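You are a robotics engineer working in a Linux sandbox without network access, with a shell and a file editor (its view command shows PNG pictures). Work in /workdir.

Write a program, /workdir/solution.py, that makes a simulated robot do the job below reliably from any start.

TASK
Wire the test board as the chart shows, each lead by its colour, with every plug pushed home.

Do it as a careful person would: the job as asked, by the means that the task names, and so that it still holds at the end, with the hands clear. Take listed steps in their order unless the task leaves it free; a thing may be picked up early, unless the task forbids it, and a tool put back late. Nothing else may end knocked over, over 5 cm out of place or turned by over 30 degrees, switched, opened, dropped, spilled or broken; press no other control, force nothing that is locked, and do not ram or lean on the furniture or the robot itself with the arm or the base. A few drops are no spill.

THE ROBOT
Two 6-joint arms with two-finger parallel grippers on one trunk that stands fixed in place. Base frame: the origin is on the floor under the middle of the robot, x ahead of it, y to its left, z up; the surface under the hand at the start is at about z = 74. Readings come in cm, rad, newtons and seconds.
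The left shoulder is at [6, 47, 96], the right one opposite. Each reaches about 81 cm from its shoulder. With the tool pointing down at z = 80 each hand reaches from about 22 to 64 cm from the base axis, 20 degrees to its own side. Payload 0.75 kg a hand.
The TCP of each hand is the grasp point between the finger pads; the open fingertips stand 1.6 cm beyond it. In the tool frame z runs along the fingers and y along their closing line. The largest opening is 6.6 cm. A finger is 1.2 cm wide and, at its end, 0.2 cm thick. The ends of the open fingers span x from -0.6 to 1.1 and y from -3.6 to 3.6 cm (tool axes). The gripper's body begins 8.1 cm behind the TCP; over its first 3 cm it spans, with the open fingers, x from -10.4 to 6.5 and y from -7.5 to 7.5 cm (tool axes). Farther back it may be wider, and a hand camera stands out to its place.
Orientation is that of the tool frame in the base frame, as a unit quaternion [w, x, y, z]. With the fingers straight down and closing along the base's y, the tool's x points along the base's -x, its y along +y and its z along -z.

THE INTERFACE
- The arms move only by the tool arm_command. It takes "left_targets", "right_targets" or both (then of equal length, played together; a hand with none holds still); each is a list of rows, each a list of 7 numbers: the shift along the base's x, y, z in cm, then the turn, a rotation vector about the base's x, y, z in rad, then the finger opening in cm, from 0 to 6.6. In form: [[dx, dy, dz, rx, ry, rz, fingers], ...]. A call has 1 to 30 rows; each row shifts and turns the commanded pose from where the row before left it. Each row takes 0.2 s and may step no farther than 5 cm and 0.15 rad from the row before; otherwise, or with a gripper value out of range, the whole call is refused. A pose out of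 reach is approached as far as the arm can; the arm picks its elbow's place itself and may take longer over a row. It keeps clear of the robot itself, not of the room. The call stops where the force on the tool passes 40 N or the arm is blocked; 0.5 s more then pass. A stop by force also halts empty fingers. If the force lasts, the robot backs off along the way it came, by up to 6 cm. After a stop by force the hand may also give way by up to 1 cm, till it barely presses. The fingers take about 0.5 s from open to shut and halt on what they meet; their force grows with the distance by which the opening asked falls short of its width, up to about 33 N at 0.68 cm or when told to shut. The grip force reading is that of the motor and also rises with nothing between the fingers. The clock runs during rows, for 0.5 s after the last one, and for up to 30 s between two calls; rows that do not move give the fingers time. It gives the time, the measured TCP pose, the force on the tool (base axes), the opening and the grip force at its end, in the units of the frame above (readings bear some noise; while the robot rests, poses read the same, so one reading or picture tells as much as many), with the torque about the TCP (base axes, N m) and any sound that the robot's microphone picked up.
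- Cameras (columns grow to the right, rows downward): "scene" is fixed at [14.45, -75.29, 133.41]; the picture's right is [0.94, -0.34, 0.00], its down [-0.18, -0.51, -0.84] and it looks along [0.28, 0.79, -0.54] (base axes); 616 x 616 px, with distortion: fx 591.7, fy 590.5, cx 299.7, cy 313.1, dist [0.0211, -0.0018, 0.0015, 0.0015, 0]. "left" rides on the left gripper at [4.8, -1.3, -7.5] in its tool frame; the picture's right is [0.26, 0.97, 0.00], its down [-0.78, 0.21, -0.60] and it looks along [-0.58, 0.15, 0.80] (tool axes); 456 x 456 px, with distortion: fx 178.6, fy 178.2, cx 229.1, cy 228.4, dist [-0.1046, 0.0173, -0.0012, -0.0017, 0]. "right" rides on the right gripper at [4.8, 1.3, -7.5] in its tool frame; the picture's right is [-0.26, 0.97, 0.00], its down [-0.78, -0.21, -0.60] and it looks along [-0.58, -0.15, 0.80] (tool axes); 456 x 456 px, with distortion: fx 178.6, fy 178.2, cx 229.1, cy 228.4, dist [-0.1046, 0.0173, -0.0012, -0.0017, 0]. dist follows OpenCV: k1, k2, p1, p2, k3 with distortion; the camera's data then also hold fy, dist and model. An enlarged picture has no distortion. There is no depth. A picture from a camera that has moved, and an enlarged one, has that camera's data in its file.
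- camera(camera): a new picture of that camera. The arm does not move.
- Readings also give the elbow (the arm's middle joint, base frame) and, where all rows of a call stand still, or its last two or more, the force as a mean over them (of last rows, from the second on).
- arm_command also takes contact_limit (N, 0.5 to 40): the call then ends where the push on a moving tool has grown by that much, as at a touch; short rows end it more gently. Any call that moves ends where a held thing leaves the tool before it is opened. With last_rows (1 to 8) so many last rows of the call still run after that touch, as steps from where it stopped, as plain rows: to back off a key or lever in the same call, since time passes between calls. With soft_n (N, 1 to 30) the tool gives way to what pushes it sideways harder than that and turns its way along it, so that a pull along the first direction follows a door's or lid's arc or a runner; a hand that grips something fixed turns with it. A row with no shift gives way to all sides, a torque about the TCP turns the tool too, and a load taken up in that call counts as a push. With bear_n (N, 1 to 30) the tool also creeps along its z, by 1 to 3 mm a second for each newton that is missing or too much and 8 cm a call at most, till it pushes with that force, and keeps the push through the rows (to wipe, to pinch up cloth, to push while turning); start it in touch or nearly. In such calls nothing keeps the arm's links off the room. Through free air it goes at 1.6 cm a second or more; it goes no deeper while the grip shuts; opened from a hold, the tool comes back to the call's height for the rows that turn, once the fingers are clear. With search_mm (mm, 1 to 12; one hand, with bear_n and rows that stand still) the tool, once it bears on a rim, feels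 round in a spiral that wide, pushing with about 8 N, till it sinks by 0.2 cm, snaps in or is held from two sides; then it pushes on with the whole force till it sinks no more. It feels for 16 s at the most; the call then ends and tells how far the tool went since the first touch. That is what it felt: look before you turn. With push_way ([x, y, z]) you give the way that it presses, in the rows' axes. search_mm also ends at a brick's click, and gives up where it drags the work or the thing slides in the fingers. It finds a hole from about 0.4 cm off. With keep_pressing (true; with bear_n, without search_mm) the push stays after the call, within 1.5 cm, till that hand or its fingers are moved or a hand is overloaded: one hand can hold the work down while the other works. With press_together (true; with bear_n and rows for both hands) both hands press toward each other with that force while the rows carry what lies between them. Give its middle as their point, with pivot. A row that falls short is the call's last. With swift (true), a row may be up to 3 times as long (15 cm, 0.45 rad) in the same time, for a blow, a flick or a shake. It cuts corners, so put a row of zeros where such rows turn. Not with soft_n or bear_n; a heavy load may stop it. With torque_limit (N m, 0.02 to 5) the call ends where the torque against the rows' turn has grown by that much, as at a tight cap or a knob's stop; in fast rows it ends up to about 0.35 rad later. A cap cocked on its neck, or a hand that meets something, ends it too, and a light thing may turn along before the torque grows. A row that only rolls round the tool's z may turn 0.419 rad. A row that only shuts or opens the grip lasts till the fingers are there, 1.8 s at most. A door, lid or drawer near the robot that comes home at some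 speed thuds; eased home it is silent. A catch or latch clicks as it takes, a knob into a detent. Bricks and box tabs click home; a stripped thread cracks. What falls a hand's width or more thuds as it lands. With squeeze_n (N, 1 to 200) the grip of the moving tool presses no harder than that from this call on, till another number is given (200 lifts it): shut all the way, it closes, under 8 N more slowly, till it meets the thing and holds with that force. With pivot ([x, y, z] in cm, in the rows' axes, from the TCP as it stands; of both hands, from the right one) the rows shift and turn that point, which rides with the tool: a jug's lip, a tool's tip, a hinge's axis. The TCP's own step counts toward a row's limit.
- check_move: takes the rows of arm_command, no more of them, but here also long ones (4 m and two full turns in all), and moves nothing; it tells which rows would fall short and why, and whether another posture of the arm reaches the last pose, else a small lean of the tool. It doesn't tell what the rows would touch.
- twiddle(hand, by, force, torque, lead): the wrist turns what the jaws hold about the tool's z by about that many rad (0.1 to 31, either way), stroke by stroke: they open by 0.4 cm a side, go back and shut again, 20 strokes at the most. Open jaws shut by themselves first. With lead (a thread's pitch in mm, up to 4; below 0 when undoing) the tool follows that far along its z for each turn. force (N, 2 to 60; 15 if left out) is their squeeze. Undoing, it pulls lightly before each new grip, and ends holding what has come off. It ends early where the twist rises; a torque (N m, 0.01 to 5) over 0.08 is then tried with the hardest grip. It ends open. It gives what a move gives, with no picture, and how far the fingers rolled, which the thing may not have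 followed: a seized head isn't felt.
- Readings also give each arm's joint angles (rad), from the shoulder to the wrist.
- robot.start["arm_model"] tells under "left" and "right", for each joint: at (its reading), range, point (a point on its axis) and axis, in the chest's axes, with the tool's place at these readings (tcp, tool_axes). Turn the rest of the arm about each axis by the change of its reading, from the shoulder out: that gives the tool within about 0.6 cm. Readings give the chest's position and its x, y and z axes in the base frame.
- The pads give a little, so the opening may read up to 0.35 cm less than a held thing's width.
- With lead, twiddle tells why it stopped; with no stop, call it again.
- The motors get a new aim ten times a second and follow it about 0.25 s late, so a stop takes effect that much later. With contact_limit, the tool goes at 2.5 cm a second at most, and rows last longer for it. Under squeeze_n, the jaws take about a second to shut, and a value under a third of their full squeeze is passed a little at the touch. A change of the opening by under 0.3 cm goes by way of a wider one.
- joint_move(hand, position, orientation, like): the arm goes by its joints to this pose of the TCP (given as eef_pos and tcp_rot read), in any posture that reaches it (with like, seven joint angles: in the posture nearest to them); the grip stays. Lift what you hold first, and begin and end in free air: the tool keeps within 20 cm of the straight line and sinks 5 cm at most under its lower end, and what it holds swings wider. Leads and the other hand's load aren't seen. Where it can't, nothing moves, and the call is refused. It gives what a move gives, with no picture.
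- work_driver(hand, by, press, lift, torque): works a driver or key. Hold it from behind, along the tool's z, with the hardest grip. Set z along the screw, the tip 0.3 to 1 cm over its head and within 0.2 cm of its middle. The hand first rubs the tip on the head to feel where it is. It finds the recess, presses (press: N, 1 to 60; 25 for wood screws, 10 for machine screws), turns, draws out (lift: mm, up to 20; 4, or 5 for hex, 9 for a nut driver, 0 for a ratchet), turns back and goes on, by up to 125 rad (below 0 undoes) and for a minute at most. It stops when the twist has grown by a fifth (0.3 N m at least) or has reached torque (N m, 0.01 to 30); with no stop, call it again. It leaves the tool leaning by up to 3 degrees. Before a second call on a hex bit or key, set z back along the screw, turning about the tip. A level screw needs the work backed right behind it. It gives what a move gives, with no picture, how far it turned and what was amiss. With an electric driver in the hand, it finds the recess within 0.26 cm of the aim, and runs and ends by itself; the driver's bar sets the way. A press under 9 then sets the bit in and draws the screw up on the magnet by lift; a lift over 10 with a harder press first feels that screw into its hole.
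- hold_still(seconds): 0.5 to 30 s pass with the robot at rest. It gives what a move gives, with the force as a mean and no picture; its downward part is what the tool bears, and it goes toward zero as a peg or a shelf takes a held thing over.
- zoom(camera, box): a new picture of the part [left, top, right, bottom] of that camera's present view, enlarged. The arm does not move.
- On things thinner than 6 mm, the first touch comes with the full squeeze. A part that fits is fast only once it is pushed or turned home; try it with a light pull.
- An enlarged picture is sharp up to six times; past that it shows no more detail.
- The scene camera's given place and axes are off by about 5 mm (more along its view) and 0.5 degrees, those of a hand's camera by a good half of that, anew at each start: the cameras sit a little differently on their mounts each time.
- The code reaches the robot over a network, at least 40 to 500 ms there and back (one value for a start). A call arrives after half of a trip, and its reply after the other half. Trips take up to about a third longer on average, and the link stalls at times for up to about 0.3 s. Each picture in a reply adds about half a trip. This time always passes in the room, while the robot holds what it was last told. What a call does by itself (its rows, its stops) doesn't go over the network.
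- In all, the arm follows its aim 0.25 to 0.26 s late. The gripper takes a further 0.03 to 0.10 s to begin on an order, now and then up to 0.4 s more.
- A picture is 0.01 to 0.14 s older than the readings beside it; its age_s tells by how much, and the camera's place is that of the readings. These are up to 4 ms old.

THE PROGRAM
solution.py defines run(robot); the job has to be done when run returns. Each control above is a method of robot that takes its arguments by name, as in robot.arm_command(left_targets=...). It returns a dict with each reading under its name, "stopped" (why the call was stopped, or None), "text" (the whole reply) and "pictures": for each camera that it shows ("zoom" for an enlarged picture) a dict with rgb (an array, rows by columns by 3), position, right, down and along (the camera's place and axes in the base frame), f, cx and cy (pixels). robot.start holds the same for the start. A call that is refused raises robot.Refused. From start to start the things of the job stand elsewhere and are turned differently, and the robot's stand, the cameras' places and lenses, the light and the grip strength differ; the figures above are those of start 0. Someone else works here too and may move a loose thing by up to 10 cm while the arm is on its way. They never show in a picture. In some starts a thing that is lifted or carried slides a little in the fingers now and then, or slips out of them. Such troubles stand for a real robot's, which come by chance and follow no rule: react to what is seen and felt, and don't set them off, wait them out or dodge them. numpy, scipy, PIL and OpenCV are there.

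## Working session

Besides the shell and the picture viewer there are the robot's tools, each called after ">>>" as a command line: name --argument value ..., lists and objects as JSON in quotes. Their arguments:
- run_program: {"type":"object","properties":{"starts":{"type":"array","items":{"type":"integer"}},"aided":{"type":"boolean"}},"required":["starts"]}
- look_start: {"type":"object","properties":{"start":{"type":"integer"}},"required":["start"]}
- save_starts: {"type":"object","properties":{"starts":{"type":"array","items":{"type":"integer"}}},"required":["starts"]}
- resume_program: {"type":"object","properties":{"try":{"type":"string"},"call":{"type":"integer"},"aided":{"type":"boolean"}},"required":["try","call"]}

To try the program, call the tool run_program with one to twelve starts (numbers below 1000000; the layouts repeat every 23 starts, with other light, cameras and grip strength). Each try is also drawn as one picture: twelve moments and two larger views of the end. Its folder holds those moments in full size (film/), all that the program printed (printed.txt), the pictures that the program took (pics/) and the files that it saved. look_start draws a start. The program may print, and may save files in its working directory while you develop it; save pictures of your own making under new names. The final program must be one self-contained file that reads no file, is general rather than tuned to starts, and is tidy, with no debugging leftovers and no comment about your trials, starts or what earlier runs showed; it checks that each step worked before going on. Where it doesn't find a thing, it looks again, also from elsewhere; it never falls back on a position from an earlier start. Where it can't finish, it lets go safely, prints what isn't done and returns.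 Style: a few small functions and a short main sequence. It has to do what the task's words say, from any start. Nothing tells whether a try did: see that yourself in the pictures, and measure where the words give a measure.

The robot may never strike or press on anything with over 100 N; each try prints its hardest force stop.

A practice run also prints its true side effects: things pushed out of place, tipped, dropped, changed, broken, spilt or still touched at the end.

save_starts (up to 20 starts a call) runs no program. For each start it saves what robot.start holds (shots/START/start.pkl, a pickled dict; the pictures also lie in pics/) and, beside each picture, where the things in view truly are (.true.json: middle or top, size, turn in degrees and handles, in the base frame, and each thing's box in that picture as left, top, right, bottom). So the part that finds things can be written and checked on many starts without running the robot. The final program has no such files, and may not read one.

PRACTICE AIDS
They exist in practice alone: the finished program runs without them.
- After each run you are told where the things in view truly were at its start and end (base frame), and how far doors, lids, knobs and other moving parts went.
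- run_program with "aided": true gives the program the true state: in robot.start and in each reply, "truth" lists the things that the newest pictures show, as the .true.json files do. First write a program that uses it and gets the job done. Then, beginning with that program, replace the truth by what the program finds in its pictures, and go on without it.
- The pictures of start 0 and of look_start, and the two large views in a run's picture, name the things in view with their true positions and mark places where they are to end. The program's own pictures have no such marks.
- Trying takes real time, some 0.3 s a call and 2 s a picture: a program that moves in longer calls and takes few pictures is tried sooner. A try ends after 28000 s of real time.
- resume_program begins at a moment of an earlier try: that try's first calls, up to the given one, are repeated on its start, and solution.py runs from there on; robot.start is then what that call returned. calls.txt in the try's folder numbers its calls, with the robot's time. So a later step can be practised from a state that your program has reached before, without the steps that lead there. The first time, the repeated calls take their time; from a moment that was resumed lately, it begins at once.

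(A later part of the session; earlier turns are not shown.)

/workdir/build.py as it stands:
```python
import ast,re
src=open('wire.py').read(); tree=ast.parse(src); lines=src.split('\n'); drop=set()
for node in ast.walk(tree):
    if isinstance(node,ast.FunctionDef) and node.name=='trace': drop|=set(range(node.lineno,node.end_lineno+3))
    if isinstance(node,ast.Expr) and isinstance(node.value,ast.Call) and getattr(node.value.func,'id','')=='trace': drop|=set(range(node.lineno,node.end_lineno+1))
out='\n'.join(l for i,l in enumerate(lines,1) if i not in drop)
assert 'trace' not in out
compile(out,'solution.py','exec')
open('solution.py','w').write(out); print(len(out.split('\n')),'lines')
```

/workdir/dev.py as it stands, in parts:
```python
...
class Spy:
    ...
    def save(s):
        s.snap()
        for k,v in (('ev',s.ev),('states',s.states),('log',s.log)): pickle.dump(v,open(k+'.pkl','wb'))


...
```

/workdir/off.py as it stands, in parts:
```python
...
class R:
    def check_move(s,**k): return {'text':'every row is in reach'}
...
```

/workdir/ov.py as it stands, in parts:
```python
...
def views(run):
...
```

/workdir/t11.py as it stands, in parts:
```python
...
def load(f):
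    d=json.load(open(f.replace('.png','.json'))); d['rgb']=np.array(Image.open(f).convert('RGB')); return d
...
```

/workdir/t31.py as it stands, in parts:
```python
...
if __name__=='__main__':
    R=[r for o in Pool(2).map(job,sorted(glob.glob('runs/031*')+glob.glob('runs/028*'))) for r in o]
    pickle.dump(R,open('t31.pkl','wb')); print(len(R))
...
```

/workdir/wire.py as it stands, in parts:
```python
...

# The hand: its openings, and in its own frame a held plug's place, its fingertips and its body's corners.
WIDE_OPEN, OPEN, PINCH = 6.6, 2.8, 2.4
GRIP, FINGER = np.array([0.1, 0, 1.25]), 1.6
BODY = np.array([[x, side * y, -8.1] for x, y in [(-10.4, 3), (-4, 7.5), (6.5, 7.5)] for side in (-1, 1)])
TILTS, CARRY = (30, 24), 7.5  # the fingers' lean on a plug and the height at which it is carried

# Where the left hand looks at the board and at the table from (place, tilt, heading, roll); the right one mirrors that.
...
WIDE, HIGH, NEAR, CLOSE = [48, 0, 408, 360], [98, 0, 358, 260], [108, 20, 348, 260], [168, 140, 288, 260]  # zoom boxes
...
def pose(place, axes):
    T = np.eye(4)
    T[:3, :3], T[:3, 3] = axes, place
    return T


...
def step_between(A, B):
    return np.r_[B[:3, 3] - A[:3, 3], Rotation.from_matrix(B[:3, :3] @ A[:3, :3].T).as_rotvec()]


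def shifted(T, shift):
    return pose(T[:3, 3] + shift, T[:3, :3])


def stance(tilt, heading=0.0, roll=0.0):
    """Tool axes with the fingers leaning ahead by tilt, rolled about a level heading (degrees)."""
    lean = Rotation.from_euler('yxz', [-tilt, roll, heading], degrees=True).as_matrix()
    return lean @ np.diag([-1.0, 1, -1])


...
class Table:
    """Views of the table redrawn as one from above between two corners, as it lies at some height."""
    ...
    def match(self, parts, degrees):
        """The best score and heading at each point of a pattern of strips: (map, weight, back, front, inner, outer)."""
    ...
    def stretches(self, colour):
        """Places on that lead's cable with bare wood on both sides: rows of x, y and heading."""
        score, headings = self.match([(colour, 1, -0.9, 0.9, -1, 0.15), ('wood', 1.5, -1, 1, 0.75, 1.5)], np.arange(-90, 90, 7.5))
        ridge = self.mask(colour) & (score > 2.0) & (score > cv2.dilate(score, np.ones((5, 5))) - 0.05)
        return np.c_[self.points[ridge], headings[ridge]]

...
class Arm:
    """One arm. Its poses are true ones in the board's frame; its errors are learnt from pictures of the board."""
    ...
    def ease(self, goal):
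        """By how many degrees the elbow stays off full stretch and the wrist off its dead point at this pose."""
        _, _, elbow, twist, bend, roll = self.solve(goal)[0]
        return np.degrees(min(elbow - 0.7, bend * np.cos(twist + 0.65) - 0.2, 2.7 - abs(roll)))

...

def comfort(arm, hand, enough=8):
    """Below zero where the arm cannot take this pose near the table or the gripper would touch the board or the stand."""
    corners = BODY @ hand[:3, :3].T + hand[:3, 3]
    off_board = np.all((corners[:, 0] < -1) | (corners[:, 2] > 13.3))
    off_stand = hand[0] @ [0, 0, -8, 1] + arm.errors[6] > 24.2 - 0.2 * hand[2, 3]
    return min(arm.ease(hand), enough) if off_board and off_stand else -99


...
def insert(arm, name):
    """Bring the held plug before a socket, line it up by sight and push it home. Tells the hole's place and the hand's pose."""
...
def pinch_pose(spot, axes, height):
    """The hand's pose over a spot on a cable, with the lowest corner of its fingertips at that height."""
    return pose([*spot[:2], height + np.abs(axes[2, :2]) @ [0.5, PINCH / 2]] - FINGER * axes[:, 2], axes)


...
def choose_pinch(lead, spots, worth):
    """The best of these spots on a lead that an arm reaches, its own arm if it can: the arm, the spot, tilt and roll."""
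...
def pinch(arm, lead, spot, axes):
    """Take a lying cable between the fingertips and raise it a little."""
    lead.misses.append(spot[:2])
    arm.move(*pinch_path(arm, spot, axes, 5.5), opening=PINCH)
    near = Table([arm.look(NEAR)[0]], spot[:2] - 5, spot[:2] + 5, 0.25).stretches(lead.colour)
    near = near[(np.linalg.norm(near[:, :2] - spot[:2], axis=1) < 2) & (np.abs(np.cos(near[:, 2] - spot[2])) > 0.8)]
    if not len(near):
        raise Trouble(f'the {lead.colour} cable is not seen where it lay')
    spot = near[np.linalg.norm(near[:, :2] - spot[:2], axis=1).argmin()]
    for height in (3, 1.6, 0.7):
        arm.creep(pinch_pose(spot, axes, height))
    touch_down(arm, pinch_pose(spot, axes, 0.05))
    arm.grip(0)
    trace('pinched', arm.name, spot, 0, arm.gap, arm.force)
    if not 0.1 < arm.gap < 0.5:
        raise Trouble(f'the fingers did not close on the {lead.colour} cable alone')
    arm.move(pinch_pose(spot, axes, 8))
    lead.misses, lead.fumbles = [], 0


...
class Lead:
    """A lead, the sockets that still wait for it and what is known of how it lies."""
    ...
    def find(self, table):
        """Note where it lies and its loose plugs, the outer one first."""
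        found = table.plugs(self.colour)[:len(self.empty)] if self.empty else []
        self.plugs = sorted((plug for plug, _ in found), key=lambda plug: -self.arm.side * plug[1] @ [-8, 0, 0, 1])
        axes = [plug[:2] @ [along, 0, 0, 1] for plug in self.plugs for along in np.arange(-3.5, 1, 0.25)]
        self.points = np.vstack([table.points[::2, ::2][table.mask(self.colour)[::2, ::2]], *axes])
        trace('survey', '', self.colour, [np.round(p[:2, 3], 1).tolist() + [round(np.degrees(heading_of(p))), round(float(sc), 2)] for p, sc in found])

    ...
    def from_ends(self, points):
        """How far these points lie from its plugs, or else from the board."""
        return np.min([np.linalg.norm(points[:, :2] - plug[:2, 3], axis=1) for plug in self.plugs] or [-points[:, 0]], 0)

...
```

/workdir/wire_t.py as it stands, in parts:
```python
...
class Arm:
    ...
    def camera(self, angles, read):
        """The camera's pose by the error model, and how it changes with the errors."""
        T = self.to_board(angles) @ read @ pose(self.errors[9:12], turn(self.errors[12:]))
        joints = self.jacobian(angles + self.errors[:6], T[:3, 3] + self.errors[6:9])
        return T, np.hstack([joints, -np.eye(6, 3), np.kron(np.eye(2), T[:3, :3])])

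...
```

>>> resume_program --try "040_start362" --call 101

```text
start 362: the program ran to its end; ended at 170 s after 1 calls; force stops 0; side effects: orange lead is still touched; picture: runs/044_start362/film.png
truly, at the start (base frame, cm): green lead middle [36.5, -9.8, 74.3]; green plug middle [48.9, -5.2, 74.7], turned -89.0 degrees; green plug middle [49.0, -13.8, 74.7], turned -89.0 degrees; purple lead middle [34.0, 16.6, 74.5]; purple plug middle [37.6, 28.4, 74.7], turned -46.0 degrees; purple plug middle [48.5, 21.4, 74.7], turned -62.0 degrees; white lead middle [32.7, -37.5, 74.3]; white plug middle [41.3, -27.5, 74.7], turned -60.0 degrees; white plug middle [45.6, -35.0, 74.7], turned -60.0 degrees; orange lead middle [34.8, 14.6, 74.4]; orange plug middle [48.2, 11.6, 74.7], turned -116.0 degrees; orange plug middle [42.9, 4.9, 74.7], turned -121.0 degrees; wiring chart middle [74.3, -14.8, 90.3], turned -91.0 degrees
truly, at the end (base frame, cm): green lead middle [36.6, -10.8, 74.3]; green plug middle [49.1, -5.4, 74.7], turned -77.0 degrees; green plug middle [49.0, -13.8, 74.7], turned -89.0 degrees; purple lead middle [29.7, 29.8, 74.3]; purple plug middle [30.7, 44.8, 74.7], turned -11.0 degrees; purple plug middle [37.2, 37.8, 74.7], turned -11.0 degrees; white lead middle [32.7, -37.5, 74.3]; white plug middle [41.3, -27.5, 74.7], turned -60.0 degrees; white plug middle [45.6, -35.0, 74.7], turned -60.0 degrees; orange lead middle [34.4, -20.4, 74.6]; orange plug middle [41.0, -9.0, 74.8], turned 9.0 degrees; orange plug middle [43.6, -20.3, 74.7], turned -56.0 degrees
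t: 169.8
left_eef_pos: [28.24, 30.19, 100.37]
left_tcp_rot: [0.001, 0.001, 1.0, -0.004]
left_wrist_force: [2.2, -2.5, 0.2]
left_moment: [0.02, -0.02, 0.05]
left_finger_gap: 6.59
left_gripper_force: 0.1
left_joint angles: [0.642, -0.248, 0.0, 2.026, 0.007, 1.358, 0.639]
left_elbow: [4.59, 48.14, 126.28]
right_eef_pos: [26.69, -22.34, 76.38]
right_tcp_rot: [0.025, 0.724, -0.68, -0.11]
right_wrist_force: [-8.5, -13.0, 24.2]
right_moment: [0.03, -0.21, -0.01]
right_finger_gap: 0.32
right_gripper_force: 27.0
right_joint angles: [0.74, 0.403, 0.0, 2.178, 0.356, 0.66, -1.187]
right_elbow: [18.9, -35.25, 121.33]
right joints allow a turn about the tool's z of: [4.189, -1.745]
```

```bash
cd /workdir && cat > solution.py <<'EOF'
def run(robot):
    robot.camera(camera='right')
    robot.camera(camera='left')
    robot.zoom(camera='scene',box=[130,200,290,360])
    for i in range(6):
        r=robot.arm_command(right_targets=[[0.3,0,0,0,0,0,2.4],[0,0,0,0,0,0,2.4]])
        print(r['right_eef_pos'],r['right_wrist_force'],r['stopped'],'reach' in r['text'])
    robot.camera(camera='right')
EOF
```

```text
(no output)
```

>>> resume_program --try "040_start362" --call 73

```text
start 362: the program ran to its end; ended at 122 s after 10 calls; force stops 0; side effects: none; picture: runs/045_start362/film.png
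truly, at the start (base frame, cm): green lead middle [36.5, -9.8, 74.3]; green plug middle [48.9, -5.2, 74.7], turned -89.0 degrees; green plug middle [49.0, -13.8, 74.7], turned -89.0 degrees; purple lead middle [34.0, 16.6, 74.5]; purple plug middle [37.6, 28.4, 74.7], turned -46.0 degrees; purple plug middle [48.5, 21.4, 74.7], turned -62.0 degrees; white lead middle [32.7, -37.5, 74.3]; white plug middle [41.3, -27.5, 74.7], turned -60.0 degrees; white plug middle [45.6, -35.0, 74.7], turned -60.0 degrees; orange lead middle [34.8, 14.6, 74.4]; orange plug middle [48.2, 11.6, 74.7], turned -116.0 degrees; orange plug middle [42.9, 4.9, 74.7], turned -121.0 degrees; wiring chart middle [74.3, -14.8, 90.3], turned -91.0 degrees
truly, at the end (base frame, cm): green lead middle [36.5, -9.8, 74.3]; green plug middle [48.9, -5.2, 74.7], turned -89.0 degrees; green plug middle [49.0, -13.8, 74.7], turned -89.0 degrees; purple lead middle [29.7, 29.8, 74.3]; purple plug middle [30.7, 44.8, 74.7], turned -11.0 degrees; purple plug middle [37.2, 37.8, 74.7], turned -11.0 degrees; white lead middle [32.7, -37.5, 74.3]; white plug middle [41.3, -27.5, 74.7], turned -60.0 degrees; white plug middle [45.6, -35.0, 74.7], turned -60.0 degrees; orange lead middle [31.9, 10.1, 74.3]; orange plug middle [44.4, 7.1, 74.7], turned -118.0 degrees; orange plug middle [42.9, 5.3, 74.7], turned -97.0 degrees
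[25.62, 11.37, 77.01] [-8.0, -23.9, 21.4] None False
[25.63, 11.4, 77.01] [-7.7, -23.1, 20.9] None False
[25.66, 11.53, 77.02] [-10.0, -24.4, 21.3] None False
[25.71, 11.62, 77.01] [-11.2, -24.6, 20.5] None False
[25.72, 11.68, 76.99] [-11.7, -22.2, 21.2] None False
[25.79, 11.82, 76.99] [-13.7, -21.6, 19.5] None False
```

```bash
cd /workdir && cp solution_v11.py solution.py; python - <<'EOF'
from PIL import Image
import glob,numpy as np
F=sorted(glob.glob('/workdir/runs/045_start362/pics/*.png'))[-4:]; print(F)
I=[np.array(Image.open(f).convert('RGB').resize((700,700))) for f in F]
I=[(255*(i/255.)**0.6).astype(np.uint8) for i in I]
Image.fromarray(np.vstack([np.hstack(I[:2]),np.hstack(I[2:])])).save('/workdir/pics/m.png')
EOF
```

```text
['/workdir/runs/045_start362/pics/092_right.png', '/workdir/runs/045_start362/pics/093_left.png', '/workdir/runs/045_start362/pics/094_zoom.png', '/workdir/runs/045_start362/pics/102_right.png']
```

View /workdir/pics/m.png

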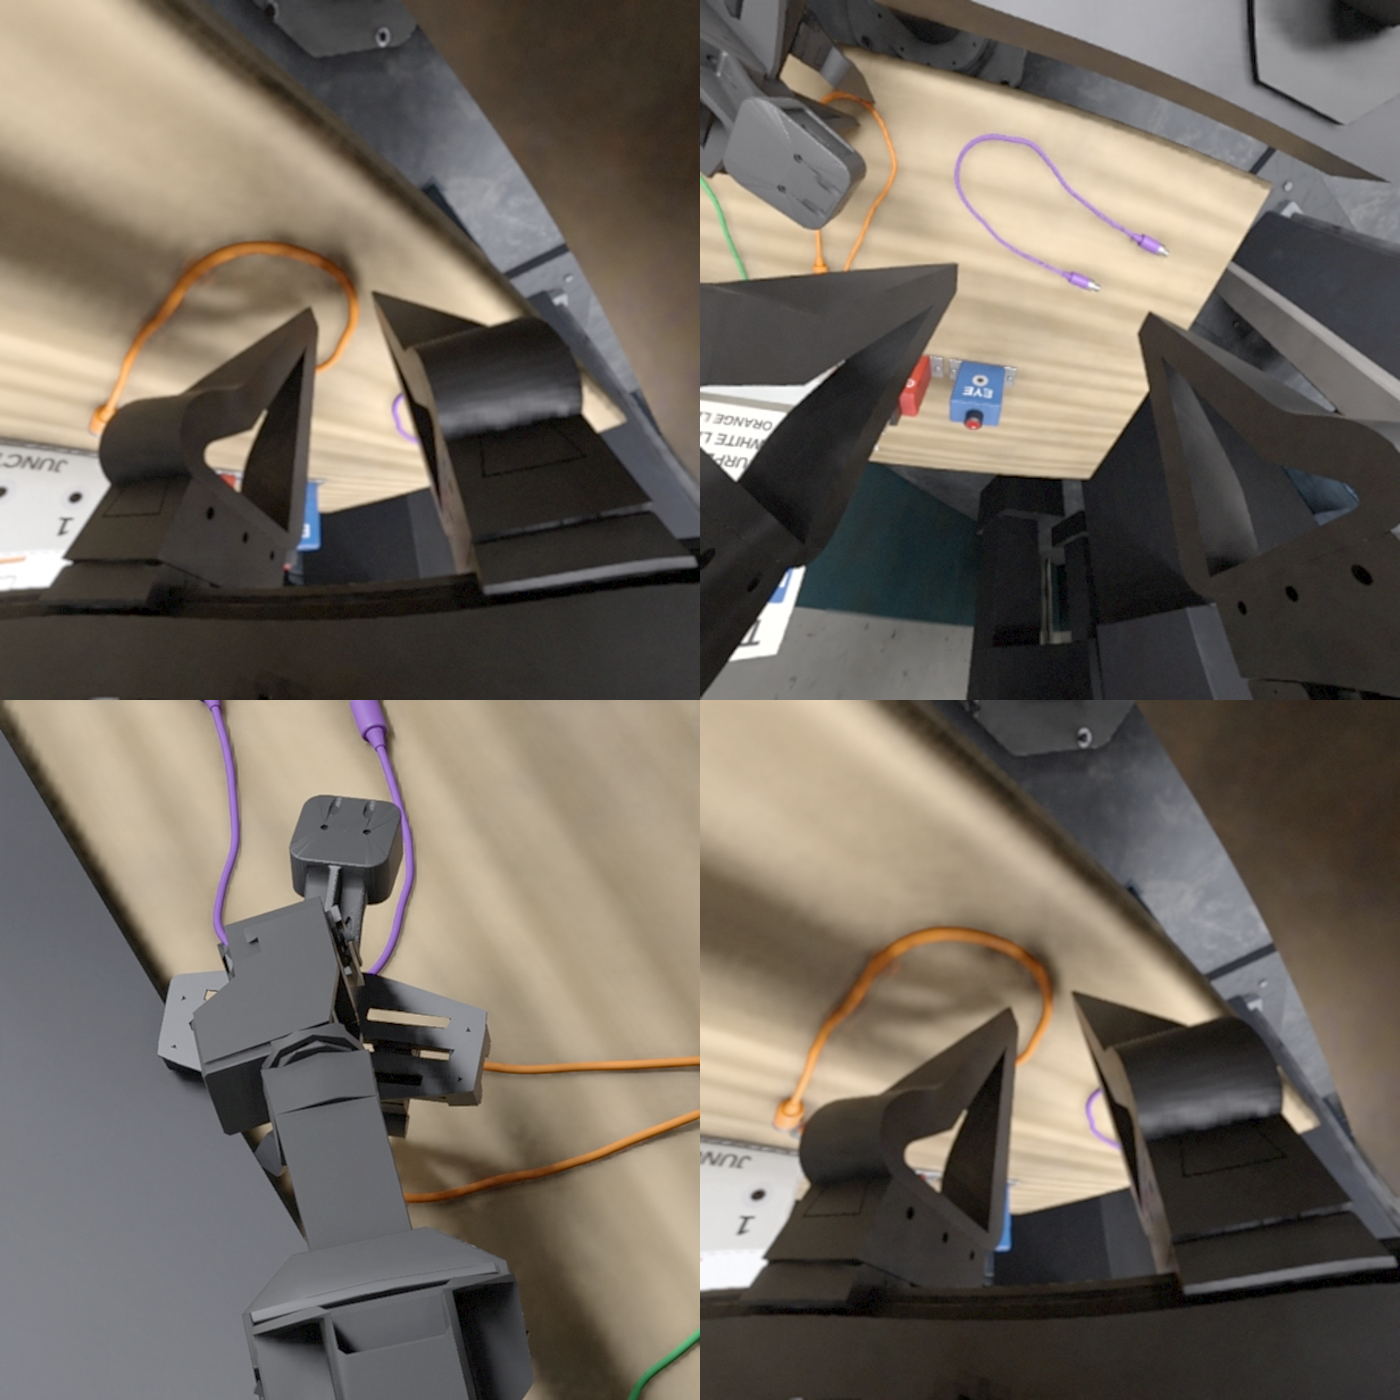

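```bash
cd /workdir && cat > t45.py <<'EOF'
import json,numpy as np
from scipy.spatial.transform import Rotation as R
np.set_printoptions(precision=1,suppress=True)
j=json.load(open('runs/045_start362/pics/094_zoom.json')); print({k:j[k] for k in ('position','f','cx','cy')})
from PIL import Image
W=Image.open('runs/045_start362/pics/094_zoom.png').size[0]
A=np.array([j['right'],j['down'],j['along']]).T; p=np.array(j['position'])
def bp(u,v,z):
    d=A@[(u*W/700-j['cx'])/j['f'],(v*W/700-j['cy'])/j['f'],1]; return p+d*(z-p[2])/d[2]
for z in (83,84,85,86,87):
    print(z,'edge',bp(2,5,z),bp(160,275,z),bp(305,548,z),'rail',bp(158,352,z+1),bp(170,275,z+1),bp(485,312,z+1),bp(478,405,z+1))
M=R.from_quat([-0.44,0.892,0.053,0.092]).as_matrix()
for c in [(0,7.5,-8.1),(0,-7.5,-8.1),(2,7.5,-8.1),(-2,7.5,-8.1)]: print(c,np.array([25.61,11.3,76.99])+M@c)
EOF
python t45.py; grep -l "24.2\|stand" *.py | head -20; cat oor.py | head -40
```

```text
{'position': [-11.03, -89.24, 220.75], 'f': 3224.5, 'cx': 652.5, 'cy': 435.4}
83 edge [19.  39.4 83. ] [18.7 19.5 83. ] [17.9  1.8 83. ] rail [16.5 14.6 84. ] [18.9 18.5 84. ] [30.9  9.1 84. ] [28.1  4.4 84. ]
84 edge [18.7 38.5 84. ] [18.5 18.7 84. ] [17.7  1.2 84. ] rail [16.3 13.8 85. ] [18.7 17.7 85. ] [30.6  8.4 85. ] [27.8  3.7 85. ]
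85 edge [18.5 37.5 85. ] [18.3 17.9 85. ] [17.5  0.5 85. ] rail [16.1 13.1 86. ] [18.5 16.9 86. ] [30.3  7.7 86. ] [27.5  3.1 86. ]
86 edge [18.3 36.6 86. ] [18.  17.1 86. ] [17.2 -0.2 86. ] rail [15.9 12.3 87. ] [18.2 16.1 87. ] [30.  7. 87.] [27.3  2.4 87. ]
87 edge [18.1 35.7 87. ] [17.8 16.4 87. ] [17.  -0.8 87. ] rail [15.7 11.5 88. ] [18.  15.3 88. ] [29.7  6.2 88. ] [27.   1.7 88. ]
(0, 7.5, -8.1) [18.7 14.4 85. ]
(0, -7.5, -8.1) [30.6  5.3 84.8]
(2, 7.5, -8.1) [17.5 12.9 84.6]
(-2, 7.5, -8.1) [19.9 16.  85.4]
cov.py
solution.py
solution_v10.py
solution_v11.py
solution_v4.py
solution_v9.py
wire.py
wire_t.py
wire_v1.py
wire_v10.py
wire_v11.py
wire_v2.py
wire_v3.py
wire_v4.py
wire_v5.py
wire_v6.py
wire_v7.py
wire_v8.py
wire_v9.py
import pickle,glob,sys
from wire import *
np.set_printoptions(precision=1,suppress=True,linewidth=200)
for d in sorted(glob.glob(f'/workdir/runs/{sys.argv[1]}*')):
    for n,name,kw,r in pickle.load(open(d+'/log.pkl','rb')):
        if 'out of reach' in r['text']:
            h='left' if 'left_targets' in kw else 'right'
            R=Rotation.from_quat(np.roll(r[h+'_tcp_rot'],-1)).as_matrix(); C=BODY@R.T+r[h+'_eef_pos']
            print(d[-11:],n,h,len(kw[h+'_targets']),[l[57:130] for l in r['text'].split('\n') if 'out of reach' in l],r[h+'_eef_pos'],np.degrees(r[h+'_joint angles']),C[C[:,0].argmin()])
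```

```bash
cd /workdir && ls shots | tr '\n' ' '; cat > t46.py <<'EOF'
import json,glob,numpy as np,cv2
from PIL import Image
from scipy.ndimage import map_coordinates
rows=[]
for f in sorted(glob.glob('shots/*/pics/*scene.png')):
    j=json.load(open(f.replace('.png','.json'))); im=np.array(Image.open(f).convert('RGB')).astype(float)
    A=np.array([j['right'],j['down'],j['along']]); p=np.array(j['position'],float)
    K=np.array([[j['f'],0,j['cx']],[0,j.get('fy',j['f']),j['cy']],[0,0,1]])
    xs=np.arange(12,25,0.1); ys=np.arange(-30,30,0.5)
    P=np.array([[x,y,85] for x in xs for y in ys]); q=(P-p)@A.T
    px=cv2.projectPoints(q,np.zeros(3),np.zeros(3),K,np.array(j.get('dist',[0]*5),float))[0][:,0]
    g=map_coordinates(np.log(im[...,0]+10),[px[:,1],px[:,0]],order=1).reshape(len(xs),-1)
    d=np.median(g[2:]-g[:-2],1); 
    i=np.abs(d).argmax(); k=np.nonzero(np.abs(d)>0.05)[0]
    rows.append(((xs[i+1]-p[0])/(p[2]-85),xs[i+1],xs[k[0]+1] if len(k) else np.nan,d[i]))
for r in sorted(rows): print(np.round(r,2))
EOF
python t46.py | head -40
```

```text
0 1 10 11 12 13 14 15 16 17 18 19 2 20 21 22 23 24 25 26 27 28 29 3 30 31 32 33 34 35 36 37 38 39 4 5 6 7 8 9 [-0.26 18.5  18.3  -0.32]
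[-0.18 20.8  17.9   0.35]
[-0.15 22.8  18.3   0.3 ]
[-0.1  17.5  16.9  -0.71]
[-0.08 21.1  17.3   0.34]
[-0.08 20.9  17.1   0.31]
[-0.07 21.   17.8   0.38]
[-0.07 20.6  17.    0.37]
[-0.05 20.9  18.1   0.41]
[-0.05 17.7  17.2  -0.47]
[-0.04 21.4  18.    0.34]
[-0.03 17.7  17.3  -0.44]
[-0.03 21.2  17.9   0.22]
[-0.03 20.   17.3   0.46]
[-0.02 19.6  17.1   0.36]
[-0.02 17.8  17.6  -0.47]
[-1.00e-02  1.89e+01  1.66e+01  3.20e-01]
[2.00e-02 2.13e+01 2.09e+01 1.70e-01]
[ 0.03 19.5  19.3  -0.53]
[ 0.04 20.1  18.    0.36]
[ 0.05 19.4  17.3   0.48]
[ 0.05 16.7  16.6  -0.54]
[7.00e-02 2.09e+01      nan 2.00e-02]
[ 0.09 17.4  16.    0.47]
[ 0.09 18.6  18.4  -0.96]
[ 0.09 19.7  18.1   0.61]
[ 0.12 17.5  17.3  -1.12]
[ 0.14 17.7  16.6   0.66]
[ 0.15 19.1  19.    0.31]
[ 0.17 19.1  17.8   0.25]
[ 0.18 16.7  16.6  -0.64]
[ 0.18 18.   17.7   0.08]
[ 0.2  16.   15.8  -0.45]
[ 0.22 17.1  16.2   0.25]
[ 0.23 18.4  17.9   0.35]
[ 0.23 17.1  17.   -0.13]
[ 0.24 17.7    nan  0.04]
[ 0.25 18.3  18.1   0.2 ]
[ 0.3  17.   16.8   0.37]
[ 3.30e-01  2.47e+01       nan -2.00e-02]
```

```bash
cd /workdir && cat > solution.py <<'EOF'
import sys; sys.path.insert(0,'/workdir')
import wire as W, numpy as np, pickle
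def run(robot):
    a=W.Arm(robot,'right'); out=[]
    for tilt,head,z in [(0,h,76) for h in (0,20,35,50,70,90,110,130,150,170)]+[(t,h,76) for t in (16,-16) for h in (50,90,130)]+[(30,h,76) for h in (0,30,-30,60)]+[(0,90,z) for z in (77,78,79,80,82)]:
        lo,hi=14,36; why=''
        for _ in range(7):
            x=(lo+hi)/2; R=W.stance(tilt,head)
            P=[a.read,W.pose([36,-18,95],R),W.pose([36,-18,z],R),W.pose([x,-18,z],R)]
            t=robot.check_move(right_targets=[[*W.step_between(p,q).tolist(),2.4] for p,q in zip(P,P[1:])])['text']
            if 'every row is in reach' in t: hi=x
            else: lo=x; why=t
        out.append((tilt,head,z,hi)); print(tilt,head,z,round(hi,1),why[:110].replace('\n',' '))
    pickle.dump(out,open('probe.pkl','wb'))
EOF
```

```text
(no output)
```

>>> resume_program --try "040_start362" --call 1

```text
start 362: the program ran to its end; ended at 17 s after 175 calls; force stops 0; side effects: none; picture: runs/046_start362/film.png
truly, at the start (base frame, cm): green lead middle [36.5, -9.8, 74.3]; green plug middle [48.9, -5.2, 74.7], turned -89.0 degrees; green plug middle [49.0, -13.8, 74.7], turned -89.0 degrees; purple lead middle [34.0, 16.6, 74.5]; purple plug middle [37.6, 28.4, 74.7], turned -46.0 degrees; purple plug middle [48.5, 21.4, 74.7], turned -62.0 degrees; white lead middle [32.7, -37.5, 74.3]; white plug middle [41.3, -27.5, 74.7], turned -60.0 degrees; white plug middle [45.6, -35.0, 74.7], turned -60.0 degrees; orange lead middle [34.8, 14.6, 74.4]; orange plug middle [48.2, 11.6, 74.7], turned -116.0 degrees; orange plug middle [42.9, 4.9, 74.7], turned -121.0 degrees; wiring chart middle [74.3, -14.8, 90.3], turned -91.0 degrees
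truly, at the end (base frame, cm): green lead middle [36.5, -9.8, 74.3]; green plug middle [48.9, -5.2, 74.7], turned -89.0 degrees; green plug middle [49.0, -13.8, 74.7], turned -89.0 degrees; purple lead middle [34.0, 16.6, 74.5]; purple plug middle [37.6, 28.4, 74.7], turned -46.0 degrees; purple plug middle [48.5, 21.4, 74.7], turned -62.0 degrees; white lead middle [32.7, -37.5, 74.3]; white plug middle [41.3, -27.5, 74.7], turned -60.0 degrees; white plug middle [45.6, -35.0, 74.7], turned -60.0 degrees; orange lead middle [34.8, 14.6, 74.4]; orange plug middle [48.2, 11.6, 74.7], turned -116.0 degrees; orange plug middle [42.9, 4.9, 74.7], turned -121.0 degrees

0 90 76 23.6 right hand would fall short: row 3 (row 3: the arm would meet the robot's body; short by 0.4 cm and 0.0 rad; n
0 110 76 24.1 right hand would fall short: row 3 (row 3: the arm would meet the robot's body; short by 0.5 cm and 0.0 rad; n
0 130 76 23.8 right hand would fall short: row 3 (row 3: the arm would meet the robot's body; short by 0.5 cm and 0.0 rad; n
0 150 76 22.9 right hand would fall short: row 3 (row 3: the arm would meet the robot's body; short by 0.4 cm and 0.0 rad; n
0 170 76 21.2 right hand would fall short: row 3 (row 3: the arm would meet the robot's body; short by 0.4 cm and 0.0 rad; n
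16 50 76 25.5 right hand would fall short: row 3 (row 3: the arm would meet the robot's body; short by 0.3 cm and 0.0 rad; n
16 90 76 23.6 right hand would fall short: row 3 (row 3: the arm would meet the robot's body; short by 0.4 cm and 0.0 rad; n
16 130 76 22.8 right hand would fall short: row 3 (row 3: the arm would meet the robot's body; short by 0.5 cm and 0.0 rad; n
-16 50 76 23.5 right hand would fall short: row 3 (row 3: the arm would meet the robot's body; short by 0.4 cm and 0.0 rad; n
-16 90 76 23.6 right hand would fall short: row 3 (row 3: the arm would meet the robot's body; short by 0.4 cm and 0.0 rad; n
-16 130 76 26.4 right hand would fall short: row 3 (row 3: the arm would meet the robot's body; short by 0.5 cm and 0.0 rad; n
30 0 76 27.8 right hand would fall short: row 3 (row 3: the arm would meet the robot's body; short by 0.5 cm and 0.0 rad; n
30 30 76 27.2 right hand would fall short: row 3 (row 3: the arm would meet the robot's body; short by 0.4 cm and 0.0 rad; n
30 -30 76 26.9 right hand would fall short: row 3 (row 3: the arm would meet the robot's body; short by 0.4 cm and 0.0 rad; n
30 60 76 27.2 right hand would fall short: row 3 (row 3: the arm would meet the robot's body; short by 0.4 cm and 0.0 rad; n
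0 90 77 23.5 right hand would fall short: row 3 (row 3: the arm would meet the robot's body; short by 0.5 cm and 0.0 rad; n
0 90 78 23.5 right hand would fall short: row 3 (row 3: the arm would meet the robot's body; short by 0.4 cm and 0.0 rad; n
0 90 79 23.3 right hand would fall short: row 3 (row 3: the arm would meet the robot's body; short by 0.4 cm and 0.0 rad; n
0 90 80 22.8 right hand would fall short: row 3 (row 3: the arm would meet the robot's body; short by 0.4 cm and 0.0 rad; n
0 90 82 21.7 right hand would fall short: row 3 (row 3: the arm would meet the robot's body; short by 0.6 cm and 0.0 rad; n
```

```bash
cd /workdir && cp solution_v11.py solution.py
```

```text
(no output)
```

```bash
cd /workdir && cat > t47.py <<'EOF'
import pickle,glob,re,wire
from wire import *
np.set_printoptions(precision=1,suppress=True,linewidth=200)
RAIL=np.array([[x,y,-8.1] for x in (-2.3,2.3) for y in (-7.5,7.5)])
R=[]
for d in sorted(glob.glob('runs/0[123]*')):
    try: st=pickle.load(open(d+'/states.pkl','rb')); T=open(d+'/notes.txt').read().split('\n')
    except Exception: continue
    for l in T:
        m=re.match(r'\[(\d+)\|\d+\|\d+\] pinched (\w+)',l)
        if not m or int(m[1]) not in st: continue
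        A=Arm.__new__(Arm); A.__dict__.update([s for s in st[int(m[1])] if s['name']==m[2]][0])
        try: H=shifted(A.here,A.errors[6:9])
        except Exception: continue
        C=RAIL@H[:3,:3].T+H[:3,3]; c=C[C[:,0].argmin()]
        R.append((c[0],c[2],(H@[0,0,1.6,1])[2]-74,A.gap,A.force[2],d[5:],int(m[1])))
R.sort(); print(len(R))
for r in R[:45]: print(np.array(r[:5]),r[5:])
A=np.array([r[:5] for r in R]); 
for lo,hi in [(0,16),(16,17),(17,18),(18,19),(19,21),(21,99)]:
    k=(A[:,0]>=lo)&(A[:,0]<hi); print(lo,hi,k.sum(),'miss',(A[k,3]<0.1).sum(),'tip z',A[k,2].mean() if k.any() else '')
EOF
python t47.py
```

```text
300
[16.3 83.7 -0.1  0.3  6.7] ('028_start23', 95)
[16.6 85.   0.3  0.3  1.4] ('023_start5', 291)
[16.7 83.6 -0.1  0.3  0.5] ('023_start21', 445)
[16.8 83.5 -0.3  0.2  7.3] ('025_start20', 56)
[16.8 84.8  1.   0.  12.8] ('028_start40', 71)
[16.8 83.6 -0.2  0.3 11.8] ('031_start66', 121)
[16.8 83.5 -0.3  0.3  9.8] ('028_start44', 70)
[16.9 83.5 -0.2  0.3 12.7] ('028_start43', 55)
[16.9 83.4 -0.2  0.3 10.2] ('023_start11', 129)
[16.9 83.5 -0.1  0.3  6.4] ('025_start20', 374)
[16.9 83.8 -0.2  0.4  6.4] ('023_start21', 71)
[17.  84.   0.   0.4  5.5] ('025_start2', 75)
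[17.  83.6 -0.1  0.2 10.3] ('021_start17', 302)
[17.  83.6 -0.1  0.3  0.9] ('023_start21', 420)
[17.  83.6 -0.1  0.3  6.6] ('028_start43', 128)
[17.1 84.1  0.1  0.3  7.6] ('025_start18', 51)
[17.1 85.2  1.3  0.  21.3] ('021_start17', 68)
[17.1 84.   0.3  0.2  6.4] ('023_start5', 70)
[17.2 83.6 -0.1  0.3  1.4] ('023_start21', 491)
[17.2 83.4 -0.3  0.2  5. ] ('038_start250', 59)
[17.2 83.7 -0.   0.2  6.8] ('031_start49', 91)
[17.3 84.8  0.   0.4  4.3] ('031_start52', 120)
[17.3 83.6 -0.1  0.3  6.4] ('025_start20', 191)
[17.3 83.9 -0.1  0.3  4. ] ('028_start39', 105)
[17.3 83.7 -0.   0.3  9.2] ('025_start12', 104)
[17.3 82.7  0.   0.3  5.6] ('025_start22', 51)
[17.4 83.7  0.1  0.3  7.1] ('031_start66', 142)
[17.4 83.6 -0.1  0.3  8.4] ('028_start29', 103)
[17.4 83.6 -0.1  0.3  0.1] ('025_start20', 305)
[17.4 83.5 -0.3  0.3  6.7] ('025_start20', 145)
[17.4 83.4 -0.3  0.3  5.9] ('028_start39', 127)
[17.5 83.7  0.   0.3  5.5] ('031_start66', 76)
[17.5 83.7  0.   0.3  8. ] ('028_start24', 323)
[17.5 83.6 -0.1  0.3 -1.3] ('025_start20', 352)
[17.5 83.7  0.   0.3  6.7] ('023_start19', 124)
[17.5 83.5 -0.2  0.3  7.3] ('031_start57', 150)
[17.5 84.3 -0.2  0.3  5. ] ('031_start50', 77)
[17.5 85.1  0.3  0.4  2.3] ('023_start19', 48)
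[17.5 84.   0.1  0.3  4.2] ('025_start20', 81)
[17.5 84.1  0.4  0.   2.7] ('025_start22', 498)
[17.6 83.7 -0.   0.3  1.5] ('025_start2', 554)
[17.6 83.6 -0.1  0.3  1.7] ('031_start50', 54)
[17.6 83.7  0.   0.2  6. ] ('031_start49', 122)
[17.6 83.6 -0.1  0.3  3.5] ('028_start29', 76)
[17.6 83.8 -0.   0.3 -0.3] ('031_start52', 504)
0 16 0 miss 0 tip z 
16 17 13 miss 1 tip z -0.03435524918222436
17 18 63 miss 2 tip z 0.002225236467654081
18 19 68 miss 0 tip z -0.003801288313194817
19 21 79 miss 1 tip z 0.019959352321358016
21 99 77 miss 2 tip z -0.042051493047944324
```

```bash
cd /workdir && cat > t48.py <<'EOF'
import pickle,glob,re,wire
from wire import *
np.set_printoptions(precision=1,suppress=True,linewidth=200)
R=[]
for d in sorted(glob.glob('runs/0[123]*')):
    try: st=pickle.load(open(d+'/states.pkl','rb')); T=open(d+'/notes.txt').read().split('\n')
    except Exception: continue
    for l in T:
        m=re.match(r'\[(\d+)\|\d+\|\d+\] pinched (\w+)',l)
        if not m or int(m[1]) not in st: continue
        A=Arm.__new__(Arm); A.__dict__.update([s for s in st[int(m[1])] if s['name']==m[2]][0])
        try: H=shifted(A.here,A.errors[6:9])
        except Exception: continue
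        R.append((H,A.gap,A.force,d[5:],int(m[1]),m[2]))
pickle.dump(R,open('pinches.pkl','wb'))
H=np.array([r[0] for r in R]); tip=(H@[0,0,1.6,1])[:,2]-74
bad=np.nonzero(tip>0.6)[0]
for i in bad: print(R[i][3:],H[i,:3,3],'x row',np.round(H[i,0,:3],2).tolist(),tip[i].round(1),R[i][1],R[i][2])
for cx,cy,cz in [(2.3,7.5,-8.1),(4,7.5,-8.1),(6.5,7.5,-8.1),(6.5,3,-8.1),(0,7.5,-8.1),(-2.3,7.5,-8.1),(2.3,7.5,-10),(3,6,-8.1)]:
    x=np.min([(H@[cx,s*cy,cz,1])[:,0] for s in (-1,1)],0)
    print((cx,cy,cz),[(round(x[i],1),int((x<x[i]).sum())) for i in bad])
x=(H@[0,0,-8,1])[:,0]
for i in np.argsort(x)[:14]: print(round(x[i],1),np.round(H[i,0,:3],2).tolist(),tip[i].round(1),R[i][2],R[i][5])
EOF
python t48.py
```

```text
('021_start17', 68, 'right') [24.6  6.8 76.8] x row [0.14, -0.99, -0.03] 1.3 0.0 [ -5.3 -13.8  21.3]
('028_start40', 71, 'right') [24.3  9.5 76.5] x row [0.26, -0.96, -0.03] 1.0 0.0 [-3.6 -8.4 12.8]
(2.3, 7.5, -8.1) [(np.float64(17.8), 21), (np.float64(18.0), 28)]
(4, 7.5, -8.1) [(np.float64(18.0), 57), (np.float64(18.4), 70)]
(6.5, 7.5, -8.1) [(np.float64(18.3), 91), (np.float64(19.1), 101)]
(6.5, 3, -8.1) [(np.float64(22.8), 103), (np.float64(23.4), 109)]
(0, 7.5, -8.1) [(np.float64(17.4), 3), (np.float64(17.4), 2)]
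(-2.3, 7.5, -8.1) [(np.float64(17.1), 12), (np.float64(16.8), 2)]
(2.3, 7.5, -10) [(np.float64(17.8), 22), (np.float64(18.0), 27)]
(3, 6, -8.1) [(np.float64(19.3), 46), (np.float64(19.6), 57)]
23.1 [0.93, -0.26, -0.27] 0.1 [ 3.3  4.7 11.6] right
23.8 [0.7, -0.71, -0.0] -0.3 [-3.1 -7.2  9.8] right
23.8 [0.85, -0.51, -0.12] 0.0 [-1.2 -3.9  9.5] right
23.9 [-0.71, -0.71, 0.0] -0.1 [0.  0.9 6.4] right
23.9 [0.86, 0.5, 0.06] -0.2 [-3.  10.4  3. ] left
23.9 [0.91, -0.38, -0.14] 0.1 [ 1.1 -0.3  1.9] right
23.9 [-0.95, -0.27, -0.15] 0.0 [ 1.5 -0.3  0.2] right
24.0 [0.7, -0.71, -0.1] 0.1 [-4.4 -9.7  7.6] right
24.0 [0.96, 0.26, -0.1] 0.3 [0.2 3.1 3.6] left
24.0 [-0.76, -0.61, -0.22] -0.0 [-2.6 -1.9  7.4] right
24.0 [0.92, 0.39, -0.0] 0.0 [0.  0.7 6.3] left
24.1 [0.92, 0.38, 0.0] -0.1 [ 0.9 -3.2 12.6] left
24.1 [-0.99, -0.0, -0.15] -0.1 [ 0.5  0.2 -0.3] right
24.1 [0.48, 0.86, -0.17] 0.3 [-0.3  0.8  1.4] left
```

```bash
cd /workdir && cat > t49.py <<'EOF'
import pickle,glob,re,wire
from wire import *
np.set_printoptions(precision=1,suppress=True,linewidth=200)
R=[]
for d in sorted(glob.glob('runs/02[3-9]*')+glob.glob('runs/03*')):
    try: st=pickle.load(open(d+'/states.pkl','rb')); log=pickle.load(open(d+'/log.pkl','rb'))
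    except Exception: continue
    for i,(n,name,kw,r) in enumerate(log[:-2]):
        if name=='hold_still' and log[i+1][1]=='arm_command' and n+1 in st:
            h='left' if 'left_targets' in log[i+1][2] else 'right'
            A=Arm.__new__(Arm); A.__dict__.update([s for s in st[n+1] if s['name']==h][0])
            H=A.here; R.append(((H@[0,0,1.6,1])[2],A.force[2],np.linalg.norm(log[i+2][3].get(h+'_wrist_force',0))))
A=np.array(R); A=A[A[:,0]<5]; print(len(A)); print(np.percentile(A,[0,2,10,50,90,98,100],axis=0))
P=pickle.load(open('pinches.pkl','rb')); H=np.array([r[0] for r in P])
x=np.min([(H@[a,b,-8.1,1])[:,0] for a in (-1.5,1.5) for b in (-7.5,7.5)],0); print(np.sort(x)[:12],[(t,(x<t).sum()) for t in (17.3,17.5,17.7,18)])
EOF
python t49.py
```

```text
262
[[ 1.  -0.1  0.4]
 [ 1.3  1.3  0.6]
 [ 1.6  1.8  1.2]
 [ 2.1  2.9  3.9]
 [ 2.7  3.6  7.4]
 [ 4.3  4.2  9.5]
 [ 4.7  4.9 14.8]]
[16.7 16.9 17.  17.1 17.1 17.2 17.2 17.2 17.3 17.3 17.3 17.4] [(17.3, np.int64(10)), (17.5, np.int64(17)), (17.7, np.int64(30)), (18, np.int64(42))]
```

```bash
cd /workdir && cat > t50.py <<'EOF'
import pickle,glob,re,wire
from wire import *
np.set_printoptions(precision=2,suppress=True,linewidth=200)
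S=[];P=[]
for d in sorted(glob.glob('runs/02[1-9]*')+glob.glob('runs/03*')):
    try: st=pickle.load(open(d+'/states.pkl','rb')); log=pickle.load(open(d+'/log.pkl','rb'))
    except Exception: continue
    k=[(n,[l for l in r['text'].split('\n') if 'out of reach' in l][0]) for n,name,kw,r in log if 'out of reach' in r['text'] and name=='arm_command']
    stops=[n for n,name,kw,r in log if r.get('stopped')]
    S+=[(d[5:],*x) for x in k]
    first=min([x[0] for x in k]+stops+[9999])
    for n,s in st.items():
        for a in s:
            if a.get('parked') and n%25==0: P.append((n>first,*step_between(a['aim'],a['read'])))
print(len(S)); [print(s) for s in S[-3:]]
P=np.array(P); P[:,4:]*=57.3
for f in (0,1): print(f,(P[:,0]==f).sum()); print(np.percentile(P[P[:,0]==f,1:],[0,5,50,95,100],axis=0))
EOF
python t50.py
```

```text
13
('023_start19', 107, "left hand out of reach, approached as far as the arm can: row 3 (row 3: the arm would meet the robot's body; short by 0.4 cm and 0.0 rad)")
('025_start22', 514, "right hand out of reach, approached as far as the arm can: row 1 (row 1: the arm would meet the robot's body; short by 0.3 cm and 0.0 rad)")
('025_start3', 426, "left hand out of reach, approached as far as the arm can: row 2 (row 2: the arm would meet the robot's body; short by 0.3 cm and 0.0 rad)")
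0 902
[[-0.92 -1.29 -0.98 -1.49 -1.26 -1.15]
 [-0.5  -0.45 -0.24 -0.69 -0.34 -0.46]
 [ 0.02  0.01  0.25 -0.11  0.34  0.  ]
 [ 0.43  0.55  0.85  0.46  0.8   0.46]
 [ 1.02  1.12  1.38  0.92  1.38  1.83]]
1 161
[[-1.13 -0.48 -1.15 -2.64 -0.23 -0.92]
 [-0.35 -0.35 -0.78 -2.29 -0.11 -0.57]
 [ 0.16  0.1   0.01 -0.11  0.57  0.  ]
 [ 0.55  0.56  0.86  1.26  1.37  0.46]
 [ 0.71  0.78  1.05  1.72  2.06  0.69]]
```

```bash
cd /workdir && python - <<'EOF'
s=open('wire.py').read()
def rep(a,b):
    global s
    assert s.count(a)==1,(s.count(a),a)
    s=s.replace(a,b)
rep('''# The hand: its openings, and in its own frame a held plug's place, its fingertips and its body's corners.''',
'''# The hand: its openings, and in its own frame a held plug's place, its fingertips and the corners of its body and rail.''')
rep('''for side in (-1, 1)])
TILTS,''','''for side in (-1, 1)])
RAIL = np.array([[x, y, -8.1] for x in (-1.5, 1.5) for y in (-7.5, 7.5)])
TILTS,''')
rep('''def comfort(arm, hand, enough=8):
''','''def off_stand(arm, hand):
    """How far the gripper stays ahead of the robot's own stand, which reaches to x = 17.5 and z = 85 in the base frame."""
    based = shifted(hand, arm.errors[6:9])
    rail = RAIL @ based[:3, :3].T + based[:3, 3]
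    return np.min(rail[:, 0] - 17.8, where=rail[:, 2] < 86.5, initial=based[0] @ [0, 0, -8, 1] - 24.2 + 0.2 * hand[2, 3])


def comfort(arm, hand, enough=8):
''')
rep('''    off_stand = hand[0] @ [0, 0, -8, 1] + arm.errors[6] > 24.2 - 0.2 * hand[2, 3]
    return min(arm.ease(hand), enough) if off_board and off_stand else -99
''','''    return min(arm.ease(hand), enough) if off_board and off_stand(arm, hand) > 0 else -99
''')
rep('''    spot = near[np.linalg.norm(near[:, :2] - spot[:2], axis=1).argmin()]
''','''    spot = near[np.linalg.norm(near[:, :2] - spot[:2], axis=1).argmin()]
    spot[0] -= min(off_stand(arm, pinch_pose(spot, axes, 0)), 0)
''')
open('wire.py','w').write(s)
EOF
cat > t51.py <<'EOF'
import pickle,glob,re,wire,sys
from wire import *
from ov import views
import wire_v11 as OLD
np.set_printoptions(precision=1,suppress=True,linewidth=200)
# how the choice of pinch changes on recorded surveys
R=[]
for d in sorted(glob.glob('runs/031*')+glob.glob('runs/028*')):
    run=d[5:]; V=views(run); st=pickle.load(open(d+'/states.pkl','rb')); T=open(d+'/notes.txt').read().split('\n')
    for l in T:
        m=re.match(r'\[(\d+)\|\d+\|\d+\] layout (\w+) (\w+) \[(.*?)\]',l)
        if not m or float(m[4].split()[0])>-26.5: continue
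        n=int(m[1]); S=[k for k in V if k<=n and V[k].box==HIGH][-2:]
        row=[]
        for W in (OLD,wire):
            arms=[]
            for s in st[n]:
                A=W.Arm.__new__(W.Arm); A.__dict__.update(s); A.parked=True; A.reaches=lambda *g:True; arms.append(A)
            arms[0].other,arms[1].other=arms[1],arms[0]
            if W is OLD: t=W.Table([V[k] for k in S],(-33,-48),(-1,48),0.6); spots=t.stretches(m[3])
            L=W.Lead(m[3],tuple(arms)); L.find(t); w=L.from_ends(spots)
            try: a,spot,tilt,roll=W.choose_pinch(L,spots,w); row+=[a is L.arm,w.max()-L.from_ends(spot[None])[0],tilt,roll]
            except W.Trouble: row+=[-1,99,0,0]
        R.append(row)
R=np.array(R,float); print(len(R),R.mean(0)); print(R[np.any(np.abs(R[:,:4]-R[:,4:])>0.3,1)])
EOF
timeout 560 python t51.py
```

```text
Traceback (most recent call last):
  File "/workdir/t51.py", line 18, in <module>
    A=W.Arm.__new__(W.Arm); A.__dict__.update(s); A.parked=True; A.reaches=lambda *g:True; arms.append(A)
      ^^^^^
AttributeError: 'function' object has no attribute 'Arm'
```

```bash
cd /workdir && sed -i 's/^import wire_v11 as OLD/import wire_v11 as OLD, wire as NEW/; s/for W in (OLD,wire)/for W in (OLD,NEW)/' t51.py && timeout 560 python t51.py
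```

```text
106 [0.9 0.4 0.8 0.2 0.9 0.6 0.9 0.4]
[[ 1.   0.   0.   0.   1.   0.6  0.   0. ]
 [ 1.   0.   8.   7.   1.   0.  16.   7. ]
 [ 1.   0.   0.   0.   1.   0.4  0.   0. ]
 [ 1.   0.   0.   0.   1.   0.3  0.   0. ]
 [ 1.   0.   0.   0.   1.   0.7  0.   0. ]
 [ 1.   0.   0.   0.   1.   0.   0.   7. ]
 [ 1.   0.   0.   0.   1.   0.3  0.   0. ]
 [ 1.   0.   0.   0.   1.   0.8  0.   0. ]
 [ 1.   0.   0.   0.   1.   1.   0.   0. ]
 [ 1.   0.   8.   0.   1.   0.7  8.   0. ]
 [ 1.   0.   8.   0.   1.   0.6  8.   0. ]
 [ 1.   0.   0.   0.   1.   0.7  0.   0. ]
 [ 1.   0.   0.   0.   1.   0.4  0.   0. ]
 [ 1.   0.   8.   0.   1.   0.   8.   7. ]
 [ 1.   1.1  0.   0.   1.   1.1  8.   0. ]
 [ 1.   0.8  0.   0.   1.   1.2  0.   0. ]
 [ 1.   0.   0.   0.   1.   1.   0.   0. ]
 [ 1.   0.   0.   0.   1.   0.6  0.   0. ]
 [ 1.   0.   8.   0.   1.   0.8  8.   0. ]
 [ 1.   0.2  8.   0.   1.   1.3  0.   7. ]
 [ 1.   0.   0.   0.   1.   0.4  0.   0. ]
 [ 1.   0.4  0.   0.   1.   0.9  0.   0. ]]
```

```bash
cd /workdir && python build.py && python -c "import solution" && cp wire.py wire_v12.py && cp solution.py solution_v12.py && diff solution_v11.py solution.py; awk 'length>140{print FNR": "length}' solution.py
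```

```text
1152 lines
36c36
< # The hand: its openings, and in its own frame a held plug's place, its fingertips and its body's corners.
---
> # The hand: its openings, and in its own frame a held plug's place, its fingertips and the corners of its body and rail.
39a40
> RAIL = np.array([[x, y, -8.1] for x in (-1.5, 1.5) for y in (-7.5, 7.5)])
649a651,657
> def off_stand(arm, hand):
>     """How far the gripper stays ahead of the robot's own stand, which reaches to x = 17.5 and z = 85 in the base frame."""
>     based = shifted(hand, arm.errors[6:9])
>     rail = RAIL @ based[:3, :3].T + based[:3, 3]
>     return np.min(rail[:, 0] - 17.8, where=rail[:, 2] < 86.5, initial=based[0] @ [0, 0, -8, 1] - 24.2 + 0.2 * hand[2, 3])
> 
> 
654,655c662
<     off_stand = hand[0] @ [0, 0, -8, 1] + arm.errors[6] > 24.2 - 0.2 * hand[2, 3]
<     return min(arm.ease(hand), enough) if off_board and off_stand else -99
---
>     return min(arm.ease(hand), enough) if off_board and off_stand(arm, hand) > 0 else -99
891a899
>     spot[0] -= min(off_stand(arm, pinch_pose(spot, axes, 0)), 0)
```

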